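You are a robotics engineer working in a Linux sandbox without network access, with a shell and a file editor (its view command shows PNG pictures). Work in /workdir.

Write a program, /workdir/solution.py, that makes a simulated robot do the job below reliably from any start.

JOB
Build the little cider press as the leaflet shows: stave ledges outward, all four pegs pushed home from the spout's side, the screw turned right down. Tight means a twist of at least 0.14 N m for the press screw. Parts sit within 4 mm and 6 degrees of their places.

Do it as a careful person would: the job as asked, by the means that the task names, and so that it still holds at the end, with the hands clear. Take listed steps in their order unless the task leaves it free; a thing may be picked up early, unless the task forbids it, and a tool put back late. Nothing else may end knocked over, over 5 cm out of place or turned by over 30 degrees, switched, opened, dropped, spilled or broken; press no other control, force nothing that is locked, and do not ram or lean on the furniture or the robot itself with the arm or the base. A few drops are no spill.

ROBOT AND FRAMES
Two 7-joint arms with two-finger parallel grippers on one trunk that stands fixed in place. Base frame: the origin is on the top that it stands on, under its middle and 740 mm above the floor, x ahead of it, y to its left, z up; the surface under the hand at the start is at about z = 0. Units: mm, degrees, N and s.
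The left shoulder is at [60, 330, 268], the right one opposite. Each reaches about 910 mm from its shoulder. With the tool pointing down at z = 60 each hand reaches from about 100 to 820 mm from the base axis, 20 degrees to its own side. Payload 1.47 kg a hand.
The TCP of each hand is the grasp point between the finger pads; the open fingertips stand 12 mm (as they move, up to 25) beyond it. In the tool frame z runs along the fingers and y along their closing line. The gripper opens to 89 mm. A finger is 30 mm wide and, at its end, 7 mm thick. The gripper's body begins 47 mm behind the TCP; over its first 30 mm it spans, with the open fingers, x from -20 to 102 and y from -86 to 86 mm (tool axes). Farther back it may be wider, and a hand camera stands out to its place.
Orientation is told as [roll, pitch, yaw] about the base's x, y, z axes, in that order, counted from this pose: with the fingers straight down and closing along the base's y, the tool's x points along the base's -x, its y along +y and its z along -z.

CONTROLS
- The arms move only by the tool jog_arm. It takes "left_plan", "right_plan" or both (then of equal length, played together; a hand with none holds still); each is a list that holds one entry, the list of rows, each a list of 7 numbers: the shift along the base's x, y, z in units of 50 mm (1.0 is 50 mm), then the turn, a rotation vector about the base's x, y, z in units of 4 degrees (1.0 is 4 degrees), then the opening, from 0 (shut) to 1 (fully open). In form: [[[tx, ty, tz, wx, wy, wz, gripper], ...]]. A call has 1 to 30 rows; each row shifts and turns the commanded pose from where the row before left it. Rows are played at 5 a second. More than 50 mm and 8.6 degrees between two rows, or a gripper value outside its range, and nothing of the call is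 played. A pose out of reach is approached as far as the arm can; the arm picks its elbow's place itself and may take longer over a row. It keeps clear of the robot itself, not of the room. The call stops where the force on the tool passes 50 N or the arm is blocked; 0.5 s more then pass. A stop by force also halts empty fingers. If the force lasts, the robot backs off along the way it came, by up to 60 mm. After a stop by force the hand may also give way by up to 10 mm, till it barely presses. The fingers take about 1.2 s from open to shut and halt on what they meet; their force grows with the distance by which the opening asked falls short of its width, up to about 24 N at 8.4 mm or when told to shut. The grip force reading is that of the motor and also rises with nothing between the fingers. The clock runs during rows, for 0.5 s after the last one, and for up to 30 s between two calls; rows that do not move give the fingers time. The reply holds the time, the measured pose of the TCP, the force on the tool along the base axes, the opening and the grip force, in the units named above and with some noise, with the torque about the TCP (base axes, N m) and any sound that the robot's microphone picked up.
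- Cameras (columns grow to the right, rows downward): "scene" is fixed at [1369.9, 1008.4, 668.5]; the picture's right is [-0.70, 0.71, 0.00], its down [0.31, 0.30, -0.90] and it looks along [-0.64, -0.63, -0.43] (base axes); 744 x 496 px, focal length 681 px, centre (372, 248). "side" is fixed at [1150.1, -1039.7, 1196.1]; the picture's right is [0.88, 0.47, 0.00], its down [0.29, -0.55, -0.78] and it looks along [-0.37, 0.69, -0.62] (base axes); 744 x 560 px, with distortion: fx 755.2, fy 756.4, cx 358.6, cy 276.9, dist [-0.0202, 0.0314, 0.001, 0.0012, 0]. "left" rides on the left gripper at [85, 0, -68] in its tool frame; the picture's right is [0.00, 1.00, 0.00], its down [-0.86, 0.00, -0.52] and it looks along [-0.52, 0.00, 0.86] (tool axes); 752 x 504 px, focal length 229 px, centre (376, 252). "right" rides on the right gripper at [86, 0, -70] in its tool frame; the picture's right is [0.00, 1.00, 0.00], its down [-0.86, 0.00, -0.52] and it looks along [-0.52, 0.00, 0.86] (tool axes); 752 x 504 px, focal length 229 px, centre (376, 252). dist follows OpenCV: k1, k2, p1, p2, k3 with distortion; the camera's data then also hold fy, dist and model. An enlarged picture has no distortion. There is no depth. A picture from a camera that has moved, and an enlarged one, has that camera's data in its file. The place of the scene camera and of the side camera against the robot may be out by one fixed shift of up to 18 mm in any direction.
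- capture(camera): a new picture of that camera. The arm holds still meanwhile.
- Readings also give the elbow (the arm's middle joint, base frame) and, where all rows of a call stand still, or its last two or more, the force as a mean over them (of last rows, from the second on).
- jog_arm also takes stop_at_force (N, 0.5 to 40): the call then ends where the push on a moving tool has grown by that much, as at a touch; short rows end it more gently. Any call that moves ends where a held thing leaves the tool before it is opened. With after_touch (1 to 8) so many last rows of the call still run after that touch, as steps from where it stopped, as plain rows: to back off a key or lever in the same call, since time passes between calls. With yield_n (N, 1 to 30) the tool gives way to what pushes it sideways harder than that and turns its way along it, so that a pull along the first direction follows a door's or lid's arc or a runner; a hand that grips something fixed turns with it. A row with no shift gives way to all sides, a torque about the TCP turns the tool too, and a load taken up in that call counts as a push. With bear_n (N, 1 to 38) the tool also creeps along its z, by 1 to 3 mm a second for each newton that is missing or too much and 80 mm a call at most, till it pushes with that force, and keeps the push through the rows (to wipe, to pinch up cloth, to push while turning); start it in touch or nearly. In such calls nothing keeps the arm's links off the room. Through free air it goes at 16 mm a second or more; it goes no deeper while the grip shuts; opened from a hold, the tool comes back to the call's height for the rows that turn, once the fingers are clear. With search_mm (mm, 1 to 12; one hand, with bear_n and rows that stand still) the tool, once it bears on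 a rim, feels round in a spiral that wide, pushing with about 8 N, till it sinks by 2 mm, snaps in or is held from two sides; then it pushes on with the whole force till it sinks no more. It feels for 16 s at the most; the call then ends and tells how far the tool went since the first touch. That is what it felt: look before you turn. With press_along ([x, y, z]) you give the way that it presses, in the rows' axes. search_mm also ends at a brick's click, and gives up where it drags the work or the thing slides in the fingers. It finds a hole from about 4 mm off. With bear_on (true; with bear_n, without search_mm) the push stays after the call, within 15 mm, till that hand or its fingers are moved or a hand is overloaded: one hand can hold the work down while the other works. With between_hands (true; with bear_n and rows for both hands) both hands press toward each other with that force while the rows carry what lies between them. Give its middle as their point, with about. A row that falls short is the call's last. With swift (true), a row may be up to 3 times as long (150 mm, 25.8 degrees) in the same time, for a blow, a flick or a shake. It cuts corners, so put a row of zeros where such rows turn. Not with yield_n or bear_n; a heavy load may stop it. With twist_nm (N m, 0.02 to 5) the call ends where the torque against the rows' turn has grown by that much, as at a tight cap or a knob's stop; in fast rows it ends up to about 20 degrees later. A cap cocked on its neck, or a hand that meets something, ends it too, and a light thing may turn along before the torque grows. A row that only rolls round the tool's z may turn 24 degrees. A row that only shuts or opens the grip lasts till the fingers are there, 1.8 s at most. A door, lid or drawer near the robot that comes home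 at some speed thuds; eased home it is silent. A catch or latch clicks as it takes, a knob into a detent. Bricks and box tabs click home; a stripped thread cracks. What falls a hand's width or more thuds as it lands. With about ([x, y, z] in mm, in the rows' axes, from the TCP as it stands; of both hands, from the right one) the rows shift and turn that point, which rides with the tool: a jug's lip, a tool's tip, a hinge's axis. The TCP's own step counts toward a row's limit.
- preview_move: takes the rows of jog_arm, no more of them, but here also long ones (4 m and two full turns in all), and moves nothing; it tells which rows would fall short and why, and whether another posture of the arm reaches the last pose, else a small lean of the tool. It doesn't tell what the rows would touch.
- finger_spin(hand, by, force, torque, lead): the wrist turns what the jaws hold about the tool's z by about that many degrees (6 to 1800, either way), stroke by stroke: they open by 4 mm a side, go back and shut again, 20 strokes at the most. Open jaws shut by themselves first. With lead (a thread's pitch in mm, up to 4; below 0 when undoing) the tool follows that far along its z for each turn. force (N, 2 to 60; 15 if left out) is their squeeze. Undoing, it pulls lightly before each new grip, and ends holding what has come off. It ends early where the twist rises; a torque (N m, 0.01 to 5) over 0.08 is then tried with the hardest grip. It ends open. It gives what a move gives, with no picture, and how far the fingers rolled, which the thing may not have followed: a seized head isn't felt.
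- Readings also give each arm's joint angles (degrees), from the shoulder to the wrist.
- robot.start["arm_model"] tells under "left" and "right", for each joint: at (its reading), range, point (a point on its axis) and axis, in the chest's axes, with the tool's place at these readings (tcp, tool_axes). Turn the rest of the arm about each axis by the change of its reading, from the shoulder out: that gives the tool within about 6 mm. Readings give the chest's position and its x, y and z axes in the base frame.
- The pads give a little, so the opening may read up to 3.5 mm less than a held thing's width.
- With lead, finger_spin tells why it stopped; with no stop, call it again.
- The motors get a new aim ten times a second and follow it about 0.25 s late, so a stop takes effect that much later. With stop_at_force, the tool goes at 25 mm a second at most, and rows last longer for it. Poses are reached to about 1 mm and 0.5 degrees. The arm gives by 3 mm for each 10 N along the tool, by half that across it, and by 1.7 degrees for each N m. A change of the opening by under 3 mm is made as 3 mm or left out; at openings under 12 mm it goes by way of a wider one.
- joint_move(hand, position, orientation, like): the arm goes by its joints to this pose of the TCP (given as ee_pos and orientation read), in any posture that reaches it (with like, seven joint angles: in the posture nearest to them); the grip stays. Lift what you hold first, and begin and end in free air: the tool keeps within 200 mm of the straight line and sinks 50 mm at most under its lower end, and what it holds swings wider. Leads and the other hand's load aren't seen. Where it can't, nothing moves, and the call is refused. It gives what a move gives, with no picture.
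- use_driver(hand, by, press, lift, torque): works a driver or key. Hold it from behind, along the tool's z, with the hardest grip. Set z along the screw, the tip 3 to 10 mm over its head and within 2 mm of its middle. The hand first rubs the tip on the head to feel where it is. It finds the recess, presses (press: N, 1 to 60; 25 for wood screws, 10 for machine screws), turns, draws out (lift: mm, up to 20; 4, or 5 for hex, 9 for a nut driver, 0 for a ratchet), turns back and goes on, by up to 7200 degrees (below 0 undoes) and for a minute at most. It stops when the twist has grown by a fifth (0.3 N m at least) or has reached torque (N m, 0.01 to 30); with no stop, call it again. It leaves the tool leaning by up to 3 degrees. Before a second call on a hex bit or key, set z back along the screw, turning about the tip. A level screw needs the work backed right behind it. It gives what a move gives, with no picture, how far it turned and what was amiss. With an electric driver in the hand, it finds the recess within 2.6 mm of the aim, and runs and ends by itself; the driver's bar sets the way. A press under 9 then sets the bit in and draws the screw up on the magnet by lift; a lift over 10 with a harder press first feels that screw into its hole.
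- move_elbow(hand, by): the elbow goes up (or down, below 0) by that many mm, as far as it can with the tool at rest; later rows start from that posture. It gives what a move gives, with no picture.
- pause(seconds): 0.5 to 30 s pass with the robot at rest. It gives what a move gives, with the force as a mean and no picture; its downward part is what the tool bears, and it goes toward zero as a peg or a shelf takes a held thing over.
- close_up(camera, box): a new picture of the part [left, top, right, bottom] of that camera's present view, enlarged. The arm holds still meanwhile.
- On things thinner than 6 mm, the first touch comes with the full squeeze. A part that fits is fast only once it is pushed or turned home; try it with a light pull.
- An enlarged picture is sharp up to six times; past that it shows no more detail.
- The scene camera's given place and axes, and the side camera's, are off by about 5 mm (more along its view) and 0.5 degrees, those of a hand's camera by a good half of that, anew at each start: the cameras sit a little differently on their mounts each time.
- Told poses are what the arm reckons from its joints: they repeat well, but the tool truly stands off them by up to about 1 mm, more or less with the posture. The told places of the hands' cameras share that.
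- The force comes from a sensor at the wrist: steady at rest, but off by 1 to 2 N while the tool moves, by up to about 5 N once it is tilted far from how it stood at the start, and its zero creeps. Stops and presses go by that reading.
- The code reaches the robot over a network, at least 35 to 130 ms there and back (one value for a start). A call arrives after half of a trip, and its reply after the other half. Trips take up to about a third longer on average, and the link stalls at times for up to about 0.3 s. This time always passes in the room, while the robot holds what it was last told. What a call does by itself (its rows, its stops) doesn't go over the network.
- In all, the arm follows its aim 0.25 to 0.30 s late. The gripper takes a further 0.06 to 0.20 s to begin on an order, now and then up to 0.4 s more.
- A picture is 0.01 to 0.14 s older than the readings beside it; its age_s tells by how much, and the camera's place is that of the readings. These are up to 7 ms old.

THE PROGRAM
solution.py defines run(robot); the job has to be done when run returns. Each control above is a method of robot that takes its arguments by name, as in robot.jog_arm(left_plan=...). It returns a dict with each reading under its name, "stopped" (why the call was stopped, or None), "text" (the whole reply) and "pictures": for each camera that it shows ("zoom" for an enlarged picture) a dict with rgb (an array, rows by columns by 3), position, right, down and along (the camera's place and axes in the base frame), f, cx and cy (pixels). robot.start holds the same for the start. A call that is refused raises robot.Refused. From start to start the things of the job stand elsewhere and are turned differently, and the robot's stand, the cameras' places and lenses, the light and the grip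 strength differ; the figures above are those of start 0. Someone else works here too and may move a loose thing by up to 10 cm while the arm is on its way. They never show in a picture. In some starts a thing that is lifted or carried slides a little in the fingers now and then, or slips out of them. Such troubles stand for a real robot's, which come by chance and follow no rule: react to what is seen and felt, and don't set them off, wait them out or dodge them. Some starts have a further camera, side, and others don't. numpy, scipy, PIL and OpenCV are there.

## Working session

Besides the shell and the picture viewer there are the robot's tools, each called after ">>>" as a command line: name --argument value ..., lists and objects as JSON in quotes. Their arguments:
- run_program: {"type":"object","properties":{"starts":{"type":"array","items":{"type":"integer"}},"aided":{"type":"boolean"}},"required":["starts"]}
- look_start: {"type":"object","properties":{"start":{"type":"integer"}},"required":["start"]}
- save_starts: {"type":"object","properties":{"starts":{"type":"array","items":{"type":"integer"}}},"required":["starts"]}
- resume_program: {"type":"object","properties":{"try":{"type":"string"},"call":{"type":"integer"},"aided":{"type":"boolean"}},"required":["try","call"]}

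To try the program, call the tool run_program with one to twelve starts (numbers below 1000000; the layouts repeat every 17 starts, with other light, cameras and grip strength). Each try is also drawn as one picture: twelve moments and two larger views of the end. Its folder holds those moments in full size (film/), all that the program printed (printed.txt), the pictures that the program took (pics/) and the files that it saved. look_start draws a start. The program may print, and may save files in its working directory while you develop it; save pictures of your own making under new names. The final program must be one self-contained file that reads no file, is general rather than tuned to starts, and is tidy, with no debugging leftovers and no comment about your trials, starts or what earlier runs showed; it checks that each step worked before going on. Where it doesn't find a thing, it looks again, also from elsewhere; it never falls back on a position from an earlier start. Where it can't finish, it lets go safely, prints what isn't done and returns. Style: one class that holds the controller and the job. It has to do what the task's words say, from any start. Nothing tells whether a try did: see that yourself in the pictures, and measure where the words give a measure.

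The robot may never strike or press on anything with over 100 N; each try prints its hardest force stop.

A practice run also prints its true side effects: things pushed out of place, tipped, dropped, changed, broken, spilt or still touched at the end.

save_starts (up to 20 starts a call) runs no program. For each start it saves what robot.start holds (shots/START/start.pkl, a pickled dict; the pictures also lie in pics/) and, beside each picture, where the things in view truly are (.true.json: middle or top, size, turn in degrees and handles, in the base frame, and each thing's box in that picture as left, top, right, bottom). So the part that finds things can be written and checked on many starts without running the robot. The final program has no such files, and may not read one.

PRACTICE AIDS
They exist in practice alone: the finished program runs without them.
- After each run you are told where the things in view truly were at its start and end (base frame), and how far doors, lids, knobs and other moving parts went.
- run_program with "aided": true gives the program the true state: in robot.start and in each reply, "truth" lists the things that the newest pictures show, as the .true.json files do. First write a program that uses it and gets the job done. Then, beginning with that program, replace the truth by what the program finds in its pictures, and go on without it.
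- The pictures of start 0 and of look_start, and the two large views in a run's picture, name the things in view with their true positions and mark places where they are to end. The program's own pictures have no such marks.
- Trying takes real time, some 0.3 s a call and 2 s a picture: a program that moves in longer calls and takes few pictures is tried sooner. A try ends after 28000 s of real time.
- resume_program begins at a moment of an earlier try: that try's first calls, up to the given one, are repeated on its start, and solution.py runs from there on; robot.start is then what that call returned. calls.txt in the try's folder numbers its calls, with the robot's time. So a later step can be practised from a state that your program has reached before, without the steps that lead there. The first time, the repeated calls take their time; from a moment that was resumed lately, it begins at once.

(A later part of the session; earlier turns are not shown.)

```bash
cd /workdir && ls && wc -l src/* && cat cfg.json
```

```text
__pycache__
ba.py
build.py
cfg.json
dev.py
dev0.py
dev1.py
devrun.py
ed.py
lg
lx
m2.py
m3.py
m4.py
m5.py
m6.py
m7.py
m_bed.py
map.py
ost.py
p
pics
press.py
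runs
shots
show.py
show2.py
solution.py
src
start0
tmp
tools.py
vis0.py
   285 src/a_geometry.py
   246 src/b_vision.py
   252 src/c_finding.py
   225 src/d_arm.py
   939 src/e_job.py
  1947 total
{}
```

```bash
cd /workdir && cat src/e_job*
```

```text
# ----------------------------------------------------------------------------- the job

def square(part):
    """Spins a peg or a tipped plate, which looks the same either way, so that its x points down."""
    if part.name in ("peg", "plate") and part.pose[2, 2] < 0.99:
        part.pose = part.pose @ turn(heading(-part.pose[2, :2]) * Z)


def upright_on_table(pose):
    return shift(pose[:3, 3] * [1, 1, 0]) @ turn(heading(pose[:3, 0]) * Z)


def close(pose, other, distance, angle):
    return (np.linalg.norm(pose[:3, 3] - other[:3, 3]) < distance
            and np.linalg.norm(turn_between(pose, other)) < angle)


def make_seat(name, pose, entry, clear, host="bed", way=-Z, short=0, beyond=4, leeway=6, feel=(0 * X,)):
    """Where a part belongs, in the frame of its host, and how it gets there.

    The part travels along way. It is clear of everything at the distance clear and enters at
    the distance entry; it is let go short of its place by short, or by up to leeway more. feel
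    lists sideways offsets, in the part's axes, to try where it does not enter.
    """
    return SimpleNamespace(name=name, pose=pose, entry=entry, clear=clear, host=host, way=way, short=short,
                           beyond=beyond, leeway=leeway, feel=feel)


def peg_seats(host, height):
    return [make_seat("peg", shift([x, -24, height]) @ turn(-90 * X) @ turn(90 * Z), 54, 70, host, Y, 18, 0, 12,
                      [0 * X, *(1.5 * level(a) for a in (0, 180, 90, 270))]) for x in (-118, 118)]


def round_about(radii):
    return [0 * X, *(r * level(a) for r in radii for a in (0, 180, 90, 270, 45, 225, 135, 315))]


STEPS = {
    "staves": [make_seat("stave", turn(36 * k * Z) @ shift([52, 0, 54]), 14, 106,
                         feel=[y * Y for y in (0, 0.6, -0.6, 1.2, -1.2, 1.8, -1.8)]) for k in range(10)],
    "hoop": [make_seat("hoop", shift(134 * Z), 16, 140, feel=round_about([2]))],
    "pressing plate": [make_seat("plate", shift(68 * Z), 82, 105, feel=round_about([2]))],
    "uprights": [make_seat("upright", shift([x, 0, 22]), 28, 70, feel=round_about([1.1, 2.4]))
                 for x in (-118, 118)],
    "lower pegs": peg_seats("bed", 35),
    "crossbeam": [make_seat("beam", shift(196 * Z), 28, 50, feel=round_about([2]))],
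    "upper pegs": peg_seats("beam", 15),
    "screw": [make_seat("screw", shift(80 * Z), 64, 85, "beam", short=15.5, feel=round_about([2]))],
}
COUNTS = {"plate": 1, "beam": 1, "upright": 2, "stave": 10, "hoop": 1, "screw": 1, "peg": 4}
FINISHED = ("hoop", "peg", "screw")
WEIGHTS = {"plate": 1.8, "beam": 4, "upright": 1.8, "stave": 0.4, "hoop": 2, "screw": 2.6, "peg": 0.3}
PARKS = {"left": pointing_down([330, 520, 380], 200), "right": pointing_down([350, -480, 360], 150)}
LOOKOUTS = [("left", [480, 220, 450]), ("left", [560, 480, 450]), ("left", [320, 500, 450]),
            ("right", [460, -130, 450]), ("right", [660, -130, 430]), ("right", [290, -50, 550])]
SEARCH_SPOTS = [(520, 220), (620, 480), (380, 500), (520, -130), (700, 130), (330, 230), (700, -120), (450, -330),
                (540, 720), (280, 740), (330, -60)]
# The lookouts do not cover the space beyond this wall of points, so the arms keep out of it.
FENCE = np.mgrid[60:820:12, 805:806, 12:250:12].reshape(3, -1).T
HOST_SLACK = np.array([2, 2, 0.7, 0.03, 0.03, 1.5])
ON_TABLE_SLACK = np.array([5, 5, 0, 0, 0, 3])
MOUNT_SLACK = np.array([3, 3, 3, 0.4, 0.4, 0.4])
SCENE_SLACK = np.array([2, 2, 0.3, 0.01, 0.01, 0.01])
SPARE_GAP = 8
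DROOP = 0.55  # degrees for each mm that a held part's middle is off the pads
TIGHT_TWIST = 0.28
PATIENCE = 14


class PressBuilder:
    """Drives the two arms and builds the press."""

    def __init__(self, robot):
        self.robot, self.reading = robot, robot.start
        self.arms = {hand: make_arm(robot.start, hand) for hand in PARKS}
        for arm, other in itertools.permutations(self.arms.values()):
            arm.body = body_around(arm, other, PARKS[other.hand])
        self.scene = make_view(robot.start["pictures"]["scene"], "scene")
        self.parts, self.doubts, self.unsearched = [], [], []
        self.surveyed, self.setbacks, self.most_home = False, 0, 0
        self.clutter, self.table = np.zeros((0, 3)), np.zeros((0, 3))
        self.rng = np.random.default_rng(0)

    # ---------------------------------------------------------------------- moving

    def tool(self, arm):
        return pose_of(self.reading, arm.hand)

    def held(self, arm):
        return [part for part in self.parts if part.hand == arm.hand]

    def play(self, arm, rows, end, **options):
        """Plays rows that lead to the pose end; tells whether the tool got there unhindered."""
        for first in range(0, len(rows), 30):
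            self.reading = self.robot.jog_arm(**{arm.hand + "_plan": [rows[first:first + 30]]}, **options)
            if self.reading["stopped"]:
                break
        return self.arrived(arm, end)

    def arrived(self, arm, end):
        tool = self.tool(arm)
        there = (not self.reading["stopped"] and np.linalg.norm(tool[:3, 3] - end[:3, 3]) < 5
                 and np.linalg.norm(turn_between(tool, end)) < 3)
        arm.aim, arm.parked = end if there else tool, False
        if arm.gap == 0 and self.held(arm) and self.reading[arm.hand + "_finger_gap"] < 3:
            raise RuntimeError(f"the {self.held(arm)[0].name} slipped out of the {arm.hand} hand")
        return there

    def jog(self, arm, *legs, **options):
        """Goes straight through legs, each (pose, mm a row), and settles there."""
        rows, at = [], arm.aim
        for pose, step in legs:
            rows, at = rows + rows_through(at, [pose], arm.gap, step), pose
        return self.play(arm, rows + rows_through(at, [at, at], arm.gap, 1), at, **options)

    def move(self, arm, pose, step=45, **options):
        if not self.jog(arm, (pose, step), **options):
            raise RuntimeError(f"the {arm.hand} arm was held up on its way")

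    def set_gap(self, arm, gap):
        arm.gap = min(gap, FULL_GAP)
        self.play(arm, rows_through(arm.aim, [arm.aim] * 3, arm.gap, 1), arm.aim)

    def obstacles(self, *skipped):
        """The known parts and the fence as points, and those with all else that was seen as a tree."""
        points = np.concatenate([FENCE] + [
            carry(part.pose, part.shape.cloud[::2]) for part in self.parts
            if not part.hand and not any(part is other for other in skipped)])
        return points, cKDTree(np.r_[points, self.clutter], balanced_tree=False)

    def room(self, arm, tool, tree):
        """The distance to everything else from the gripper and what it holds, even if that should droop."""
        gap = self.reading[arm.hand + "_finger_gap"]
        room = min(gripper_clearance(tool, gap, tree.data, 2), lowest_point(tool, gap))
        for part in self.held(arm):
            lever = np.cross(tool[2, :3], middle(part) - PADS)[1]
            points = np.concatenate([carry(tool @ turn(droop * Y, PADS) @ part.pose, part.shape.cloud[::12])
                                     for droop in (0, DROOP * lever)])
            room = min(room, points[:, 2].min(), tree.query(points, distance_upper_bound=40)[0].min(),
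                       arm.body.query(points)[0].min() - BODY_RADIUS)
        return room

    def within_reach(self, arm, pose, height):
        """The pose lifted to at least that height, and drawn in if the arm needs it."""
        inwards = -level(heading(pose[:3, 3] - arm.points[0]))
        for back in range(0, 121, 20):
            lifted = shift(max(height - pose[2, 3], 0) * Z + back * inwards) @ pose
            if postures(arm, [lifted]):
                return lifted
        return pose

    def routes(self, arm, poses):
        """Yields ever higher ways to the first pose, in a posture that also reaches the others.

        A way is (the least room on it, the pose to rise to, the pose to sink from, its joint angles).
        """
        tree, now = self.obstacles()[1], np.array(self.reading[arm.hand + "_joint angles"])
        for height in (0, *range(120, 481, 30)):
            up, over = (self.within_reach(arm, pose, height) for pose in (arm.aim, poses[0]))
            first, last = solve_joints(arm, up, now), postures(arm, [over, *poses])
            if last is None:
                continue
            angles = np.linspace(now if first is None else first, last[0], 25)
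            room = min(min(self.room(arm, joints_at(arm, a)[0], tree), link_clearance(arm, a, tree) + 10)
                       for a in angles)
            for end, top in ((arm.aim, up), (poses[0], over)):
                rooms = [self.room(arm, between(end, top, share), tree) for share in np.linspace(0, 1, 8)]
                if min(rooms) < min(rooms[0] - 2, 8):
                    room = min(room, *rooms)
            yield room, up, over, last[0]

    def swing(self, arm, poses):
        """Goes over the obstacles to the first of the poses; tells whether there was a way."""
        routes = []
        for route in self.routes(arm, poses):
            routes.append(route)
            if route[0] > 18:
                break
        room, up, over, angles = max(routes, key=lambda route: route[0], default=(0, None, None, None))
        if room < 4:
            return False
        if np.linalg.norm(up - arm.aim) > 1:
            self.move(arm, up)
        try:
            self.reading = self.robot.joint_move(
                hand=arm.hand, position=over[:3, 3].tolist(), like=angles.tolist(),
                orientation=Rotation.from_matrix((over @ DOWN)[:3, :3]).as_euler("xyz", degrees=True).tolist())
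        except self.robot.Refused:
            return False
        return self.arrived(arm, over) and self.jog(arm, (poses[0], 20))

    def travel(self, arm, *poses):
        """Parks the other arm and goes to the first of the poses, if need be by way of a high pose."""
        for other in self.arms.values():
            if other is not arm and not other.parked and poses[0] is not PARKS[arm.hand]:
                self.travel(other, PARKS[other.hand])
                other.parked = True
        if self.swing(arm, poses):
            return
        outwards = heading(poses[0][:3, 3] + arm.aim[:3, 3] - 2 * arm.points[0])
        high = pointing_down(arm.points[0] + 400 * level(outwards) + 210 * Z, outwards + 180)
        if not (self.swing(arm, [high]) and self.swing(arm, poses)):
            arm.shunned.append(poses[-1])
            raise RuntimeError(f"there is no free way for the {arm.hand} arm")

    # --------------------------------------------------------------------- looking

    def zoom(self, camera, frame, mount):
        """An enlarged picture of that part of a camera's view."""
        reply = self.robot.close_up(camera=camera, box=[int(v) for v in frame])
        return make_view(reply["pictures"]["zoom"], camera, mount=mount)

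    def picture(self, arm, frame):
        view = self.zoom(arm.hand, frame, arm.mount)
        view.tools = {arm.hand: view.told @ inverse(arm.camera)}
        return view

    def look(self, arm, points, border=10):
        """The hand camera's picture of the points."""
        camera = SimpleNamespace(pose=self.tool(arm) @ arm.camera @ arm.mount, lens=arm.lens)
        return self.picture(arm, framing(camera, arm.size, points, border))

    def look_from_afar(self, points, border):
        """The scene camera's picture of the points."""
        frame = framing(self.scene, np.array(self.scene.image.shape[1::-1]), points, border)
        view = self.zoom("scene", frame, inverse(self.scene.told) @ self.scene.pose)
        view.tools = {hand: self.tool(arm) for hand, arm in self.arms.items()}
        return view

    def views_from_afar(self, points, guides, others):
        """The scene camera's picture of the points, lined up on the guides; none if they do not show."""
        if not guides:
            return []
        view = self.look_from_afar(np.r_[points, [middle(guide) for guide in guides]], 30)
        fit([view], [(guides, np.zeros(6))], (3, 2, 1.5, 1, 0.7, 0.5), others, [([view], SCENE_SLACK)])
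        return [view] if min(support(guide, [view], others) for guide in guides) > 0.3 else []

    def blockers(self, arm):
        """All that can hide something from the arm's camera: the parts and its own gripper."""
        gripper = gripper_part(arm.hand, self.reading[arm.hand + "_finger_gap"])
        return [gripper] + [part for part in self.parts if part.hand in (None, arm.hand)]

    def scan(self, arm, position):
        """Five pictures from above, taken in a cross, and the points that they show."""
        centre = pointing_down([0, 0, 0], 180, 12)
        centre = shift(position - carry(centre, arm.camera[:3, 3])) @ centre
        poses = [shift(30 * way) @ centre for way in (0 * X, X, Y, -X, -Y)]
        self.travel(arm, *poses)
        views = []
        for pose in poses:
            if views:
                self.move(arm, pose)
            views.append(self.picture(arm, (176, 16, 576, 284)))
        return make_scan(views)

    def take_in(self, scans):
        """Notes the bare table and the things other than parts that the scans show."""
        for scan in scans:
            self.clutter, self.table = (points[~in_frame(scan.view, *project(scan.view, points), 60)]
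                                        for points in (self.clutter, self.table))
        for scan in scans:
            other = scan.sure & unexplained(scan, [part for part in self.parts if not part.hand], 6)
            points = scan.points[other & scan.edge & (scan.points[..., 2] > 6)]
            crowded = cKDTree(points).query_ball_point(points, 6, return_length=True) > 6
            self.clutter = np.r_[self.clutter, points[crowded]]
            self.table = np.r_[self.table, scan.points[other & (abs(scan.points[..., 2]) < 3)][::5]]

    def calibrate(self, arm, scanned, bed):
        """Finds how the hand camera sits on its mount, from its fingers and from the bed with the hand turned."""
        towards_arm = level(heading(arm.points[0] - bed.pose[:3, 3]))
        distance = np.linalg.norm((arm.points[0] - bed.pose[:3, 3])[:2])
        spot, near = bed.pose[:3, 3] + max(distance - 570, 0) * towards_arm + 270 * Z, []
        for yaw in heading(towards_arm) + np.array([-110, -55, 0, 55, 110]):
            self.travel(arm, pointing_down(spot, yaw))
            near.append(self.look(arm, carry(bed.pose, bed.shape.points)))
        fingers = fingers_part(arm.hand, self.reading[arm.hand + "_finger_gap"])
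        near.append(self.look(arm, carry(self.tool(arm), fingers.shape.points)))
        views, trials = scanned + near, []
        for along, across in ((0, 0), (5, 0), (-5, 0), (0, 3), (0, -3)):
            trial = make_part("bed", bed.pose)
            for view in views:
                view.pose = view.told @ arm.mount @ shift([0, across, along])
            fit(views, [([trial], ON_TABLE_SLACK)], (4, 3, 3, 2, 1.5, 1, 0.7, 0.5, 0.4, 0.3),
                cameras=[(views, MOUNT_SLACK)])
< truncated lines 287-663 >
...(peg)
        home, choices = self.seated(peg.seat), []
        way, end = home[:3, 2], carry(home, -20 * Z)
        for arm, tilt, roll in itertools.product(self.arms.values(), (25, 35, 45, 15), (0, 90, -90, 180)):
            tool = pointing_down(0 * Z, heading(way), -tilt) @ turn(roll * Z)
            edge = np.round(unit(way @ tool[:3, :2])) * [15, 7.2]
            tool = shift(end - carry(tool, [*edge, fingertip(0) - 1.5])) @ tool
            poses = [shift(z * Z - back * way) @ tool for back, z in ((42, 40), (42, 0), (0, 0))]
            cost = self.effort(arm, poses, [45, 0, 0], points, tree) + 0.05 * tilt + 3 * arm.parked + (roll != 0)
            choices.append((cost, arm, poses))
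        cost, arm, (above, before, last) = min(choices, key=lambda choice: choice[0])
        if not np.isfinite(cost):
            raise RuntimeError("the peg's head cannot be reached")
        self.travel(arm, above, before, last)
        self.set_gap(arm, 0)
        self.move(arm, before, 5, stop_at_force=4)
        self.jog(arm, (shift(-5 * way) @ last, 3), (shift(4 * way) @ last, 1), stop_at_force=4)
        peg.pose = shift(max((last[:3, 3] - self.tool(arm)[:3, 3]) @ way - 2, 0) * -way) @ home
        self.jog(arm, (shift(-10 * way) @ arm.aim, 10), (above, 30))
        self.set_gap(arm, 45)
        return arm

    def grip_screw(self, arm, screw):
        """Takes the flats of the hub from above, with the wrist wound back; returns the idle torque."""
        hub = lambda spin, lift=0: screw.pose @ pointing_down((fingertip(24) - 20 + lift) * Z, spin)
        spin = max((-15, 165), key=lambda spin: roll_left(arm, hub(spin)))
        arm.gap = 40
        self.travel(arm, hub(spin, 40), hub(spin))
        if not self.sits(arm, screw, screw.seat):
            raise RuntimeError("the screw is not in the nut")
        self.move(arm, hub(spin, 35))
        self.move(arm, hub(spin), 5, stop_at_force=5)
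        idle = self.reading[arm.hand + "_ft_torque"][2]
        self.set_gap(arm, 0)
        if not 19 < self.reading[arm.hand + "_finger_gap"] < 25.5:
            self.withdraw(arm, 40)
            raise RuntimeError("the fingers did not close on the screw")
        return idle

    def turn_down(self, screw):
        """Turns the screw down by half turns until it bears, then by small steps until it is tight."""
        arm = min(self.arms.values(), key=lambda arm: np.linalg.norm(arm.points[0] - middle(screw)) + 100 * arm.parked)
        bears = False
        for _ in range(24):
            idle, start, twist = self.grip_screw(arm, screw), self.tool(arm), 0
            for _ in range(20 * bears):
                self.jog(arm, (arm.aim @ turn(2 * Z), 1))
                twist = self.reading[arm.hand + "_ft_torque"][2] - idle
                if twist > TIGHT_TWIST:
                    break
            if not bears:
                row = rows_through(start, [start @ turn(min(roll_left(arm, start), 180) / 30 * Z)], 0, 1)
                self.play(arm, 30 * row, start, bear_n=3, twist_nm=0.12)
            bears = bool(self.reading["stopped"]) or twist > 0.12
            screw.pose = self.tool(arm) @ inverse(start) @ screw.pose
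            self.withdraw(arm, 40)
            if twist > TIGHT_TWIST:
                return arm
        raise RuntimeError("the screw does not get tight")

    def sits(self, arm, part, seat):
        """Looks at a part that was let go, and tells whether it is in that seat."""
        others = self.blockers(arm)
        views = [self.look(arm, cloud(part), 20)]
        if part.name != "screw":
            views += self.views_from_afar(cloud(part), self.guides_of(seat), others)
        slack = np.array([1, 1, 3, 1.5, 1.5, 0 if part.name in ("peg", "plate") else 2])
        poses = [part.pose @ turn(lag * Z) for lag in ((0, -8, 8, 16) if part.name == "screw" else (0,))]
        poses += [shift(carry(self.seated(seat, back), part.shape.middle) - middle(part)) @ part.pose
                  for back in np.linspace(seat.short, seat.entry, 4)]
        best_of(part, poses, slack, views, others, (2.5, 2, 1.5, 1, 0.7, 0.5, 0.4))
        if support(part, views[:1], others) < 0.3:
            self.lose(part)
            return False
        return not seat.host or self.enrol(part, seat)

    def put(self, choice, part):
        """Brings the held part to the chosen seat, lets go and checks that it sits there."""
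        self.insert(choice.arm, part, choice.seat, choice.twin)
        self.let_go(choice.arm, part)
        if not self.sits(choice.arm, part, choice.seat):
            raise RuntimeError(f"the {part.name} does not sit in its place")

    def finish(self, part):
        """Drives a peg or the screw home and checks that it is; with the hoop, checks the whole basket."""
        if part.name == "hoop":
            self.survey_again(self.parts[0].pose[:3, 3])
            part.home = bool(part.seat) and not self.free_seats("stave")
            part.seat = part.seat if part.home else None
        else:
            arm = self.push_home(part) if part.name == "peg" else self.turn_down(part)
            part.home = self.sits(arm, part, part.seat) and self.shortfall(part, part.seat) < 3
        if not part.home:
            raise RuntimeError(f"the {part.name} is not home")

    def set_aside(self, part, seats):
        """Puts the part on the bare table; one that finds no room there goes back to where it came from."""
        self.setbacks += 1
        planner = lambda: self.plan_aside(part, seats)
        choice = planner() if part.hand else self.take(part, planner)
        if not choice:
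            part.misses.append(inverse(part.gripped))
            choice = SimpleNamespace(arm=self.arms[part.hand], seat=part.source, twin=np.eye(4))
        self.put(choice, part)

    # -------------------------------------------------------------------- building

    def next_seats(self):
        """The empty seats of the first unfinished step."""
        free = ([seat for seat in seats if not any(part.seat is seat for part in self.parts)] for seats in STEPS.values())
        return next(filter(None, free), [])

    def free_seats(self, name):
        """The empty seats of the first unfinished step for that kind of part."""
        for seats in STEPS.values():
            free = [seat for seat in seats if not any(part.seat is seat for part in self.parts)]
            if free and seats[0].name == name:
                return free if self.host_of(free[0]).seat or free[0].host == "bed" else []
        return []

    def add_part(self, seats):
        """Adds one part to the press, or does what has to come before that."""
        name, bed = seats[0].name, self.parts[0]
        loose = [part for part in self.parts if part is not bed and not part.seat]
        start = self.arms["left"].points[0] if name == "stave" else bed.pose[:3, 3]
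        part = max((part for part in loose if part.name == name), key=lambda part: (
            covers(part, bed), -len(part.misses), np.linalg.norm(middle(part) - start)))
        for below in (bed, part):
            for other in loose:
                if other is not part and covers(other, below):
                    return self.set_aside(other, self.free_seats(other.name))
        first = heading(self.arms["right"].points[0] - bed.pose[:3, 3]) - 90
        seats = sorted(seats, key=lambda seat: (heading(self.seated(seat)[:3, 3] - bed.pose[:3, 3]) - first) % 360)
        square(part)
        planner = lambda: next(self.plans(part, seats), None)
        if (choice := planner()) and choice.grip.cost < LAST_RESORT:
            self.put(self.take(part, planner), part)
        else:
            self.set_aside(part, seats)

    def missing_parts(self):
        return {name: lack for name, count in COUNTS.items()
                if (lack := count - sum(part.name == name for part in self.parts))}

    def survey_again(self, spot):
        """Scans the table around a spot, brings the known parts up to date and finds lost ones."""
        arm = min(self.arms.values(), key=lambda arm: np.linalg.norm(spot - arm.points[0]) + 120 * arm.parked
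                  - 1000 * bool(self.held(arm)))
        way = (spot - arm.points[0]) * [1, 1, 0]
        position = arm.points[0] * [1, 1, 0] + unit(way) * np.clip(np.linalg.norm(way) - 70, 330, 580)
        scan = self.scan(arm, position + max(400, self.obstacles()[0][:, 2].max() + 190) * Z)
        scan.new = np.isinf(cKDTree(self.clutter).query(scan.points, distance_upper_bound=8)[0])
        scan.ceiling = max(cloud(part)[:, 2].max() + 10 for part in self.press())
        self.check_press(scan, self.blockers(arm))
        hooped = any(part.name == "hoop" and part.home for part in self.parts)
        for part in [part for part in self.parts[1:] if not part.hand and not (hooped and part.name == "stave")]:
            self.check_in(scan, part, self.blockers(arm))
        for name in self.missing_parts():
            self.find_seated(scan, name, self.blockers(arm))
        for name, count in self.missing_parts().items():
            known = [part for part in self.parts if not part.hand]
            self.parts += find([scan], name, count, known, self.rng, self.doubts)
        self.take_in([scan])

    def check_press(self, scan, others):
        """Measures anew where the press stands, if the scan takes it in."""
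        bed = self.parts[0]
        if unhidden(scan.view, cloud(bed), []).mean() < 0.9:
            return
        fit(scan.views, [(self.press(), 2 * HOST_SLACK)], (4, 3, 2, 1.5, 1, 0.7, 0.5), others)
        found = find([scan], "bed", 1, [], self.rng) if support(bed, scan.views, others) < 0.4 else []
        self.move_press(upright_on_table((found or [bed])[0].pose) @ inverse(bed.pose))

    def check_in(self, scan, part, others):
        """Measures a known part anew if the scan should show it, and forgets it if it is gone."""
        others, trial = [other for other in others if other is not part], changed(part)
        in_basket = part.seat and part.name == "stave"
        facing = visible_edges(part.shape, carry(inverse(part.pose), scan.view.pose[:3, 3]))
        if len(edges_in(scan.view, part, others)[0]) < (0.35 if in_basket else 0.6) * len(facing):
            return
        seen = part.seat and best_of(trial, [part.pose], slack_of(part, 0.2), scan.views, others, (1.5, 1, 0.7))
        if in_basket:
            if seen + 0.2 * likeness(scan, tone_mask(scan, "light"), part.shape, trial.pose[None], 400)[0] < 0.53:
                self.lose(part)
        elif not part.seat or seen < 0.35:
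            if best_of(part, [part.pose], slack_of(part, 0.7), scan.views, others, (3, 2, 1.5, 1, 0.7, 0.5)) < 0.3:
                self.lose(part)
            elif part.seat:
                self.enrol(part, part.seat)

    def find_seated(self, scan, name, others):
        """Takes note of lost parts that the scan shows in, or just before, seats thought to be empty."""
        for seat in self.free_seats(name):
            part = make_part(name, self.seated(seat))
            poses = [self.seated(seat, back, turn(spin * Z)) for back in {0, seat.short, seat.entry}
                     for spin in (range(0, 180, 12) if name == "screw" else [0])]
            seen = best_of(part, poses, slack_of(part, 0.5), scan.views, others, (3, 2, 1.5, 1, 0.7, 0.5))
            solid = likeness(scan, scan.sure | True, part.shape, part.pose[None], 400)[0] > 0.7
            if seen > 0.5 and solid and name in self.missing_parts():
                self.enrol(part, seat)
                self.parts.append(part)

    def search(self, name):
        """Looks for a lost part, first where it was last known and then all over the table."""
        self.unsearched = self.unsearched or [np.array([*spot, 0.0]) for spot in SEARCH_SPOTS]
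        while name in self.missing_parts():
            if not self.unsearched:
                self.setbacks += PATIENCE // 3
                raise RuntimeError(f"a {name} was not found")
            self.survey_again(self.unsearched.pop(0))

    def attempt(self, action, *arguments):
        """Does the action; after a setback, reports it and sorts out what the hands still hold."""
        try:
            action(*arguments)
        except (RuntimeError, self.robot.Refused) as problem:
            print(f"Setback: {problem}.")
            self.setbacks += 1
            for arm in self.arms.values():
                arm.shunned = arm.shunned if self.setbacks % 6 else []
                if self.held(arm) and self.reading[arm.hand + "_finger_gap"] < 3:
                    self.lose(self.held(arm)[0])
                    self.set_gap(arm, 30)

    def undone(self):
        """The steps of the leaflet that are not finished."""
        return [step for step, seats in STEPS.items()
                if not all(any(part.seat is seat and part.home for part in self.parts) for seat in seats)]

    def work(self):
        """Does the next thing that is to be done."""
        held = next((part for part in self.parts if part.hand), None)
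        entered = next((part for part in self.parts if part.seat and not part.home), None)
        seats = self.next_seats()
        if held:
            choice = next(self.plans(held, [seat for seat in seats if seat.name == held.name]), None)
            if choice:
                self.put(choice, held)
            else:
                self.set_aside(held, self.free_seats(held.name))
        elif entered:
            self.finish(entered)
        elif seats[0].name in self.missing_parts():
            self.search(seats[0].name)
        else:
            self.add_part(seats)

    def lower_held(self, arm, part):
        """Lowers the held part until it touches something, and lets go."""
        self.jog(arm, (shift(-arm.aim[2, 3] * Z) @ arm.aim, 10), stop_at_force=4)
        self.let_go(arm, part)

    def clear_hands(self):
        """Puts down what is still held and takes both arms away from the press."""
        for arm in self.arms.values():
            for part in self.held(arm):
                self.attempt(self.set_aside, part, [])
            for part in self.held(arm):
                self.attempt(self.lower_held, arm, part)
        for arm in self.arms.values():
            if not arm.parked:
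                self.attempt(self.travel, arm, PARKS[arm.hand])

    def build(self):
        """Works until the press is built, or until setbacks follow each other without progress."""
        while self.undone() and self.setbacks < PATIENCE:
            self.attempt(self.work if self.surveyed else self.survey)
            home = sum(part.home for part in self.parts)
            if home > self.most_home:
                self.most_home, self.setbacks = home, 0
                self.unsearched = self.unsearched if self.missing_parts() else []
        self.clear_hands()
        print(f"Not done: {', '.join(self.undone())}." if self.undone() else "The press is built.")


def run(robot):
    PressBuilder(robot).build()
```

```bash
cd /workdir && sed -n 270,480p src/e_job.py
```

```text
    def calibrate(self, arm, scanned, bed):
        """Finds how the hand camera sits on its mount, from its fingers and from the bed with the hand turned."""
        towards_arm = level(heading(arm.points[0] - bed.pose[:3, 3]))
        distance = np.linalg.norm((arm.points[0] - bed.pose[:3, 3])[:2])
        spot, near = bed.pose[:3, 3] + max(distance - 570, 0) * towards_arm + 270 * Z, []
        for yaw in heading(towards_arm) + np.array([-110, -55, 0, 55, 110]):
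            self.travel(arm, pointing_down(spot, yaw))
            near.append(self.look(arm, carry(bed.pose, bed.shape.points)))
        fingers = fingers_part(arm.hand, self.reading[arm.hand + "_finger_gap"])
        near.append(self.look(arm, carry(self.tool(arm), fingers.shape.points)))
        views, trials = scanned + near, []
        for along, across in ((0, 0), (5, 0), (-5, 0), (0, 3), (0, -3)):
            trial = make_part("bed", bed.pose)
            for view in views:
                view.pose = view.told @ arm.mount @ shift([0, across, along])
            fit(views, [([trial], ON_TABLE_SLACK)], (4, 3, 3, 2, 1.5, 1, 0.7, 0.5, 0.4, 0.3),
                cameras=[(views, MOUNT_SLACK)])
            trials.append((support(trial, views), trial.pose, [view.pose for view in near]))
            if trials[-1][0] > 0.68:
                break
        _, bed.pose, poses = max(trials, key=lambda trial: trial[0])
        for view, pose in zip(near, poses):
            view.pose = pose
        fit(near, [([bed], ON_TABLE_SLACK), ([fingers], [2, 0, 2, 0, 0, 0])], (2, 2, 1.5, 1, 0.7, 0.5, 0.4, 0.3, 0.3),
            cameras=[(near, MOUNT_SLACK)])
        arm.mount = inverse(near[0].told) @ near[0].pose
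        for view in scanned:
            view.pose = view.told @ arm.mount

    def calibrate_scene(self, bed):
        """Finds where the scene camera truly stands, from its picture of the bed."""
        view, trials = self.look_from_afar(carry(bed.pose, bed.shape.points), 40), []
        for across, down in itertools.product(range(-35, 36, 7), repeat=2):
            view.pose = view.told @ shift([across, down, 0])
            fit([view], [([bed], np.zeros(6))], (4, 3, 2, 1.5, 1, 0.7, 0.5, 0.4),
                cameras=[([view], [10, 10, 12, 0.4, 0.4, 0.5])])
            trials.append((evidence(bed, [view]), view.pose))
        self.scene.pose = max(trials, key=lambda trial: trial[0])[1]

    def survey(self):
        """Finds the bed, calibrates both hand cameras on it and finds the loose parts."""
        for arm in self.arms.values():
            self.move(arm, shift(max(350 - arm.aim[2, 3], 0) * Z) @ arm.aim)
        for hand, position in LOOKOUTS:
            arm = self.arms[hand]
            first = self.scan(arm, position)
            lift = shift(level_scan(first) * Z)
            for view in first.views:
                view.pose = lift @ view.pose
            self.parts = find([first], "bed", 1, [], self.rng)
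            if self.parts:
                break
        else:
            raise RuntimeError("the press bed was not found")
        bed = self.parts[0]
        bed.pose = upright_on_table(bed.pose)
        self.take_in([first])
        arm.mount = inverse(first.view.told) @ first.view.pose
        self.calibrate(arm, first.views, bed)
        scans, calibrated = [make_scan(first.views)], [hand]
        for hand, spot in LOOKOUTS:
            if hand not in calibrated:
                self.calibrate(self.arms[hand], [], bed)
                calibrated.append(hand)
            if spot is not position:
                scans.append(self.scan(self.arms[hand], spot))
        self.calibrate_scene(bed)
        for name, count in COUNTS.items():
            self.parts += find(scans, name, count, self.parts, self.rng)
        self.take_in(scans)
        self.surveyed = True

    # -------------------------------------------------------------------- planning

    def host_of(self, seat):
        return next((part for part in self.parts if part.name == seat.host), None)

    def seated(self, seat, back=0.0, twin=np.eye(4)):
        """The pose of a part that is that far short of its seat."""
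        frame = self.host_of(seat).pose if seat.host else np.eye(4)
        return frame @ shift(-back * seat.way) @ seat.pose @ twin

    def shortfall(self, part, seat):
        """How far short of the seat the part is; infinite where it is not in line with it."""
        home = self.seated(seat)
        way, offset = home[:3, 3] - self.seated(seat, 1)[:3, 3], carry(home, part.shape.middle) - middle(part)
        if part.name in ("peg", "plate", "screw"):
            askew = angle_between(part.pose[:3, 2], home[:3, 2])
        else:
            askew = min(np.linalg.norm(turn_between(part.pose, home @ twin)) for twin in KINDS[part.name].twins)
        return offset @ way if askew < 5.5 and np.linalg.norm(np.cross(offset, way)) < 3.5 else np.inf

    def enrol(self, part, seat):
        """Notes whether the part is in the seat; some are home only once they have been finished."""
        short = self.shortfall(part, seat)
        inside = -3.5 < short < (seat.entry - 20 if seat.short else 3.5)
        part.seat, part.home = seat if inside else None, inside and (part.home or part.name not in FINISHED)
        if inside:
            spin = heading((inverse(self.seated(seat)) @ part.pose)[:3, 0]) if part.name == "screw" else 0
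            part.pose = self.seated(seat, short if seat.short else 0, turn(spin * Z))
        return inside

    def effort(self, arm, poses, gaps, points, tree):
        """What it costs to bring the gripper to the poses in turn; infinite where it cannot."""
        cost, failures = 0.0, sum(any(close(pose, bad, 50, 20) for pose in poses) for bad in arm.shunned)
        for tool, gap in zip(poses, gaps):
            room = min(gripper_clearance(tool, gap, points), lowest_point(tool, gap))
            if room < 0.3 or gripper_clearance(tool, gap, self.clutter, 25) < -1:
                return np.inf
            cost = max(cost, 0.3 * (4 - room), 0.8 * (3 - gripper_clearance(tool, gap, self.clutter, 3)))
        angles = postures(arm, poses)
        if angles is None or failures > 1 or min(link_clearance(arm, a, tree) for a in angles) < 5:
            return np.inf
        margin, folding = np.min([angles - arm.limits[0], arm.limits[1] - angles]), np.max(angles, axis=0)[3]
        return cost + 0.1 * max(20 - margin, 0) + 0.3 * max(folding - 135, 0) + 6 * failures

    def pick_effort(self, arm, part, grip, points, tree):
        tool = part.pose @ grip.pose
        if lowest_point(tool, grip.width) < cloud(part)[:, 2].min() + 1:
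            return np.inf
        poses = [tool @ shift(-back * Z) for back in (80, 50, 20, 0)] + [shift(45 * Z) @ tool]
        return self.effort(arm, poses, [grip.width + SPARE_GAP] * 4 + [grip.width], points, tree)

    def place_effort(self, arm, seat, twin, grip, points, tree):
        tools = [self.seated(seat, back, twin) @ grip.pose for back in (seat.clear, seat.entry, seat.short)]
        cost = self.effort(arm, tools + [tools[-1], tools[-1] @ shift(-50 * Z)],
                           [grip.width] * 3 + [grip.width + 8] * 2, points, tree)
        if np.isfinite(cost):
            eye, entry = carry(tools[1], arm.camera[:3, 3]), self.seated(seat, seat.entry - 3)[:3, 3]
            cost += 0.3 * (tree.query(np.linspace(entry, eye, 12)[2:])[0].min() < 4)
        return cost

    def plans(self, part, seats):
        """Yields ways to bring the part to one of the seats, best first; early seats are preferred."""
        points, tree = self.obstacles(part)
        order, queue = itertools.count(), []

        def offer(cost, **choice):
            if np.isfinite(cost):
                heapq.heappush(queue, (cost, next(order), choice))

        for arm in self.arms.values():
            if part.hand == arm.hand:
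                width = self.reading[arm.hand + "_finger_gap"]
                offer(0, arm=arm, grip=SimpleNamespace(pose=inverse(part.pose), width=width))
            elif not part.hand:
                for grip in GRIPS[part.name]:
                    missed = sum(close(grip.pose, miss, 5, 8) for miss in part.misses)
                    offer(grip.cost + 3 * arm.parked + 4 * missed, arm=arm, grip=grip)
        while queue:
            cost, _, choice = heapq.heappop(queue)
            if "checked" in choice:
                yield SimpleNamespace(cost=cost, **choice)
            elif "seat" in choice:
                offer(cost + self.place_effort(points=points, tree=tree, **choice), checked=True, **choice)
            else:
                cost += 0 if part.hand else self.pick_effort(part=part, points=points, tree=tree, **choice)
                for rank, seat in enumerate(seats):
                    for twin in KINDS[part.name].twins if seat.host else [np.eye(4)]:
                        offer(cost + 0.5 * rank ** 0.7, seat=seat, twin=twin, **choice)

    def spare_seats(self, part):
        """Places on the bare table where the part can be put down, the handiest first."""
        taken = cKDTree(self.obstacles(part)[1].data[:, :2])
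        bare = cKDTree(self.table[:, :2])
        here = self.arms[part.hand].aim[:3, 3] if part.hand else middle(part)
        spots = np.mgrid[220:700:30, -500:800:30].reshape(2, -1).T
        for arm in self.arms.values():
            spots = spots[np.linalg.norm(spots - arm.points[0, :2], axis=1) > 200 + part.shape.radius]
        margins = np.array([level(a)[:2] * 35 for a in range(0, 360, 45)])
        seats = []
        for rest in KINDS[part.name].aside:
            found = []
            for yaw in range(0, 360, 45):
                pose = turn(yaw * Z) @ rest @ shift(-part.shape.middle)
                corners = carry(pose, part.shape.cloud)
                outline = corners[::len(corners) // 40, :2]
                room = taken.query(spots[:, None] + outline, distance_upper_bound=70)[0].min(1).clip(0, 70)
                rim = (outline[::4, None] + margins).reshape(-1, 2)
                on_table = (bare.query(spots[:, None] + rim, distance_upper_bound=25)[0] < 25).all(1)
                cost = np.linalg.norm(spots - here[:2], axis=1) / 4 - 2 * room
                usable = np.nonzero(on_table & (room > 20))[0]
                for arm in self.arms.values():
                    near = usable[np.linalg.norm(spots[usable] - arm.points[0, :2], axis=1) < 640]
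                    for k in near[np.argsort(cost[near])][:9:4]:
                        found.append((cost[k], shift([*spots[k], -corners[:, 2].min()]) @ pose))
            seats += [make_seat(part.name, pose, 0, 40, None) for _, pose in sorted(found, key=lambda f: f[0])]
        return seats

    def plan_aside(self, part, seats):
        """A way to put the part down, if possible such that it can go on to one of the seats."""
        others, fallback, tried = [other for other in self.parts if other is not part], None, []
        for choice in self.plans(part, self.spare_seats(part)):
            if any(choice.seat is seat for seat in tried):
                continue
            tried.append(choice.seat)
            fallback = fallback or choice
            everything, self.parts = self.parts, others
            onward = next(self.plans(make_part(part.name, choice.seat.pose), seats), None)
            self.parts = everything
            if onward or not seats:
                return choice
            if len(tried) == 25:
                break
        return fallback

    # -------------------------------------------------------------------- handling

    def lose(self, part):
        """Forgets a part that is not where it was, and notes where to begin looking for it."""
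        place = self.arms[part.hand].aim[:3, 3] if part.hand else middle(part)
```

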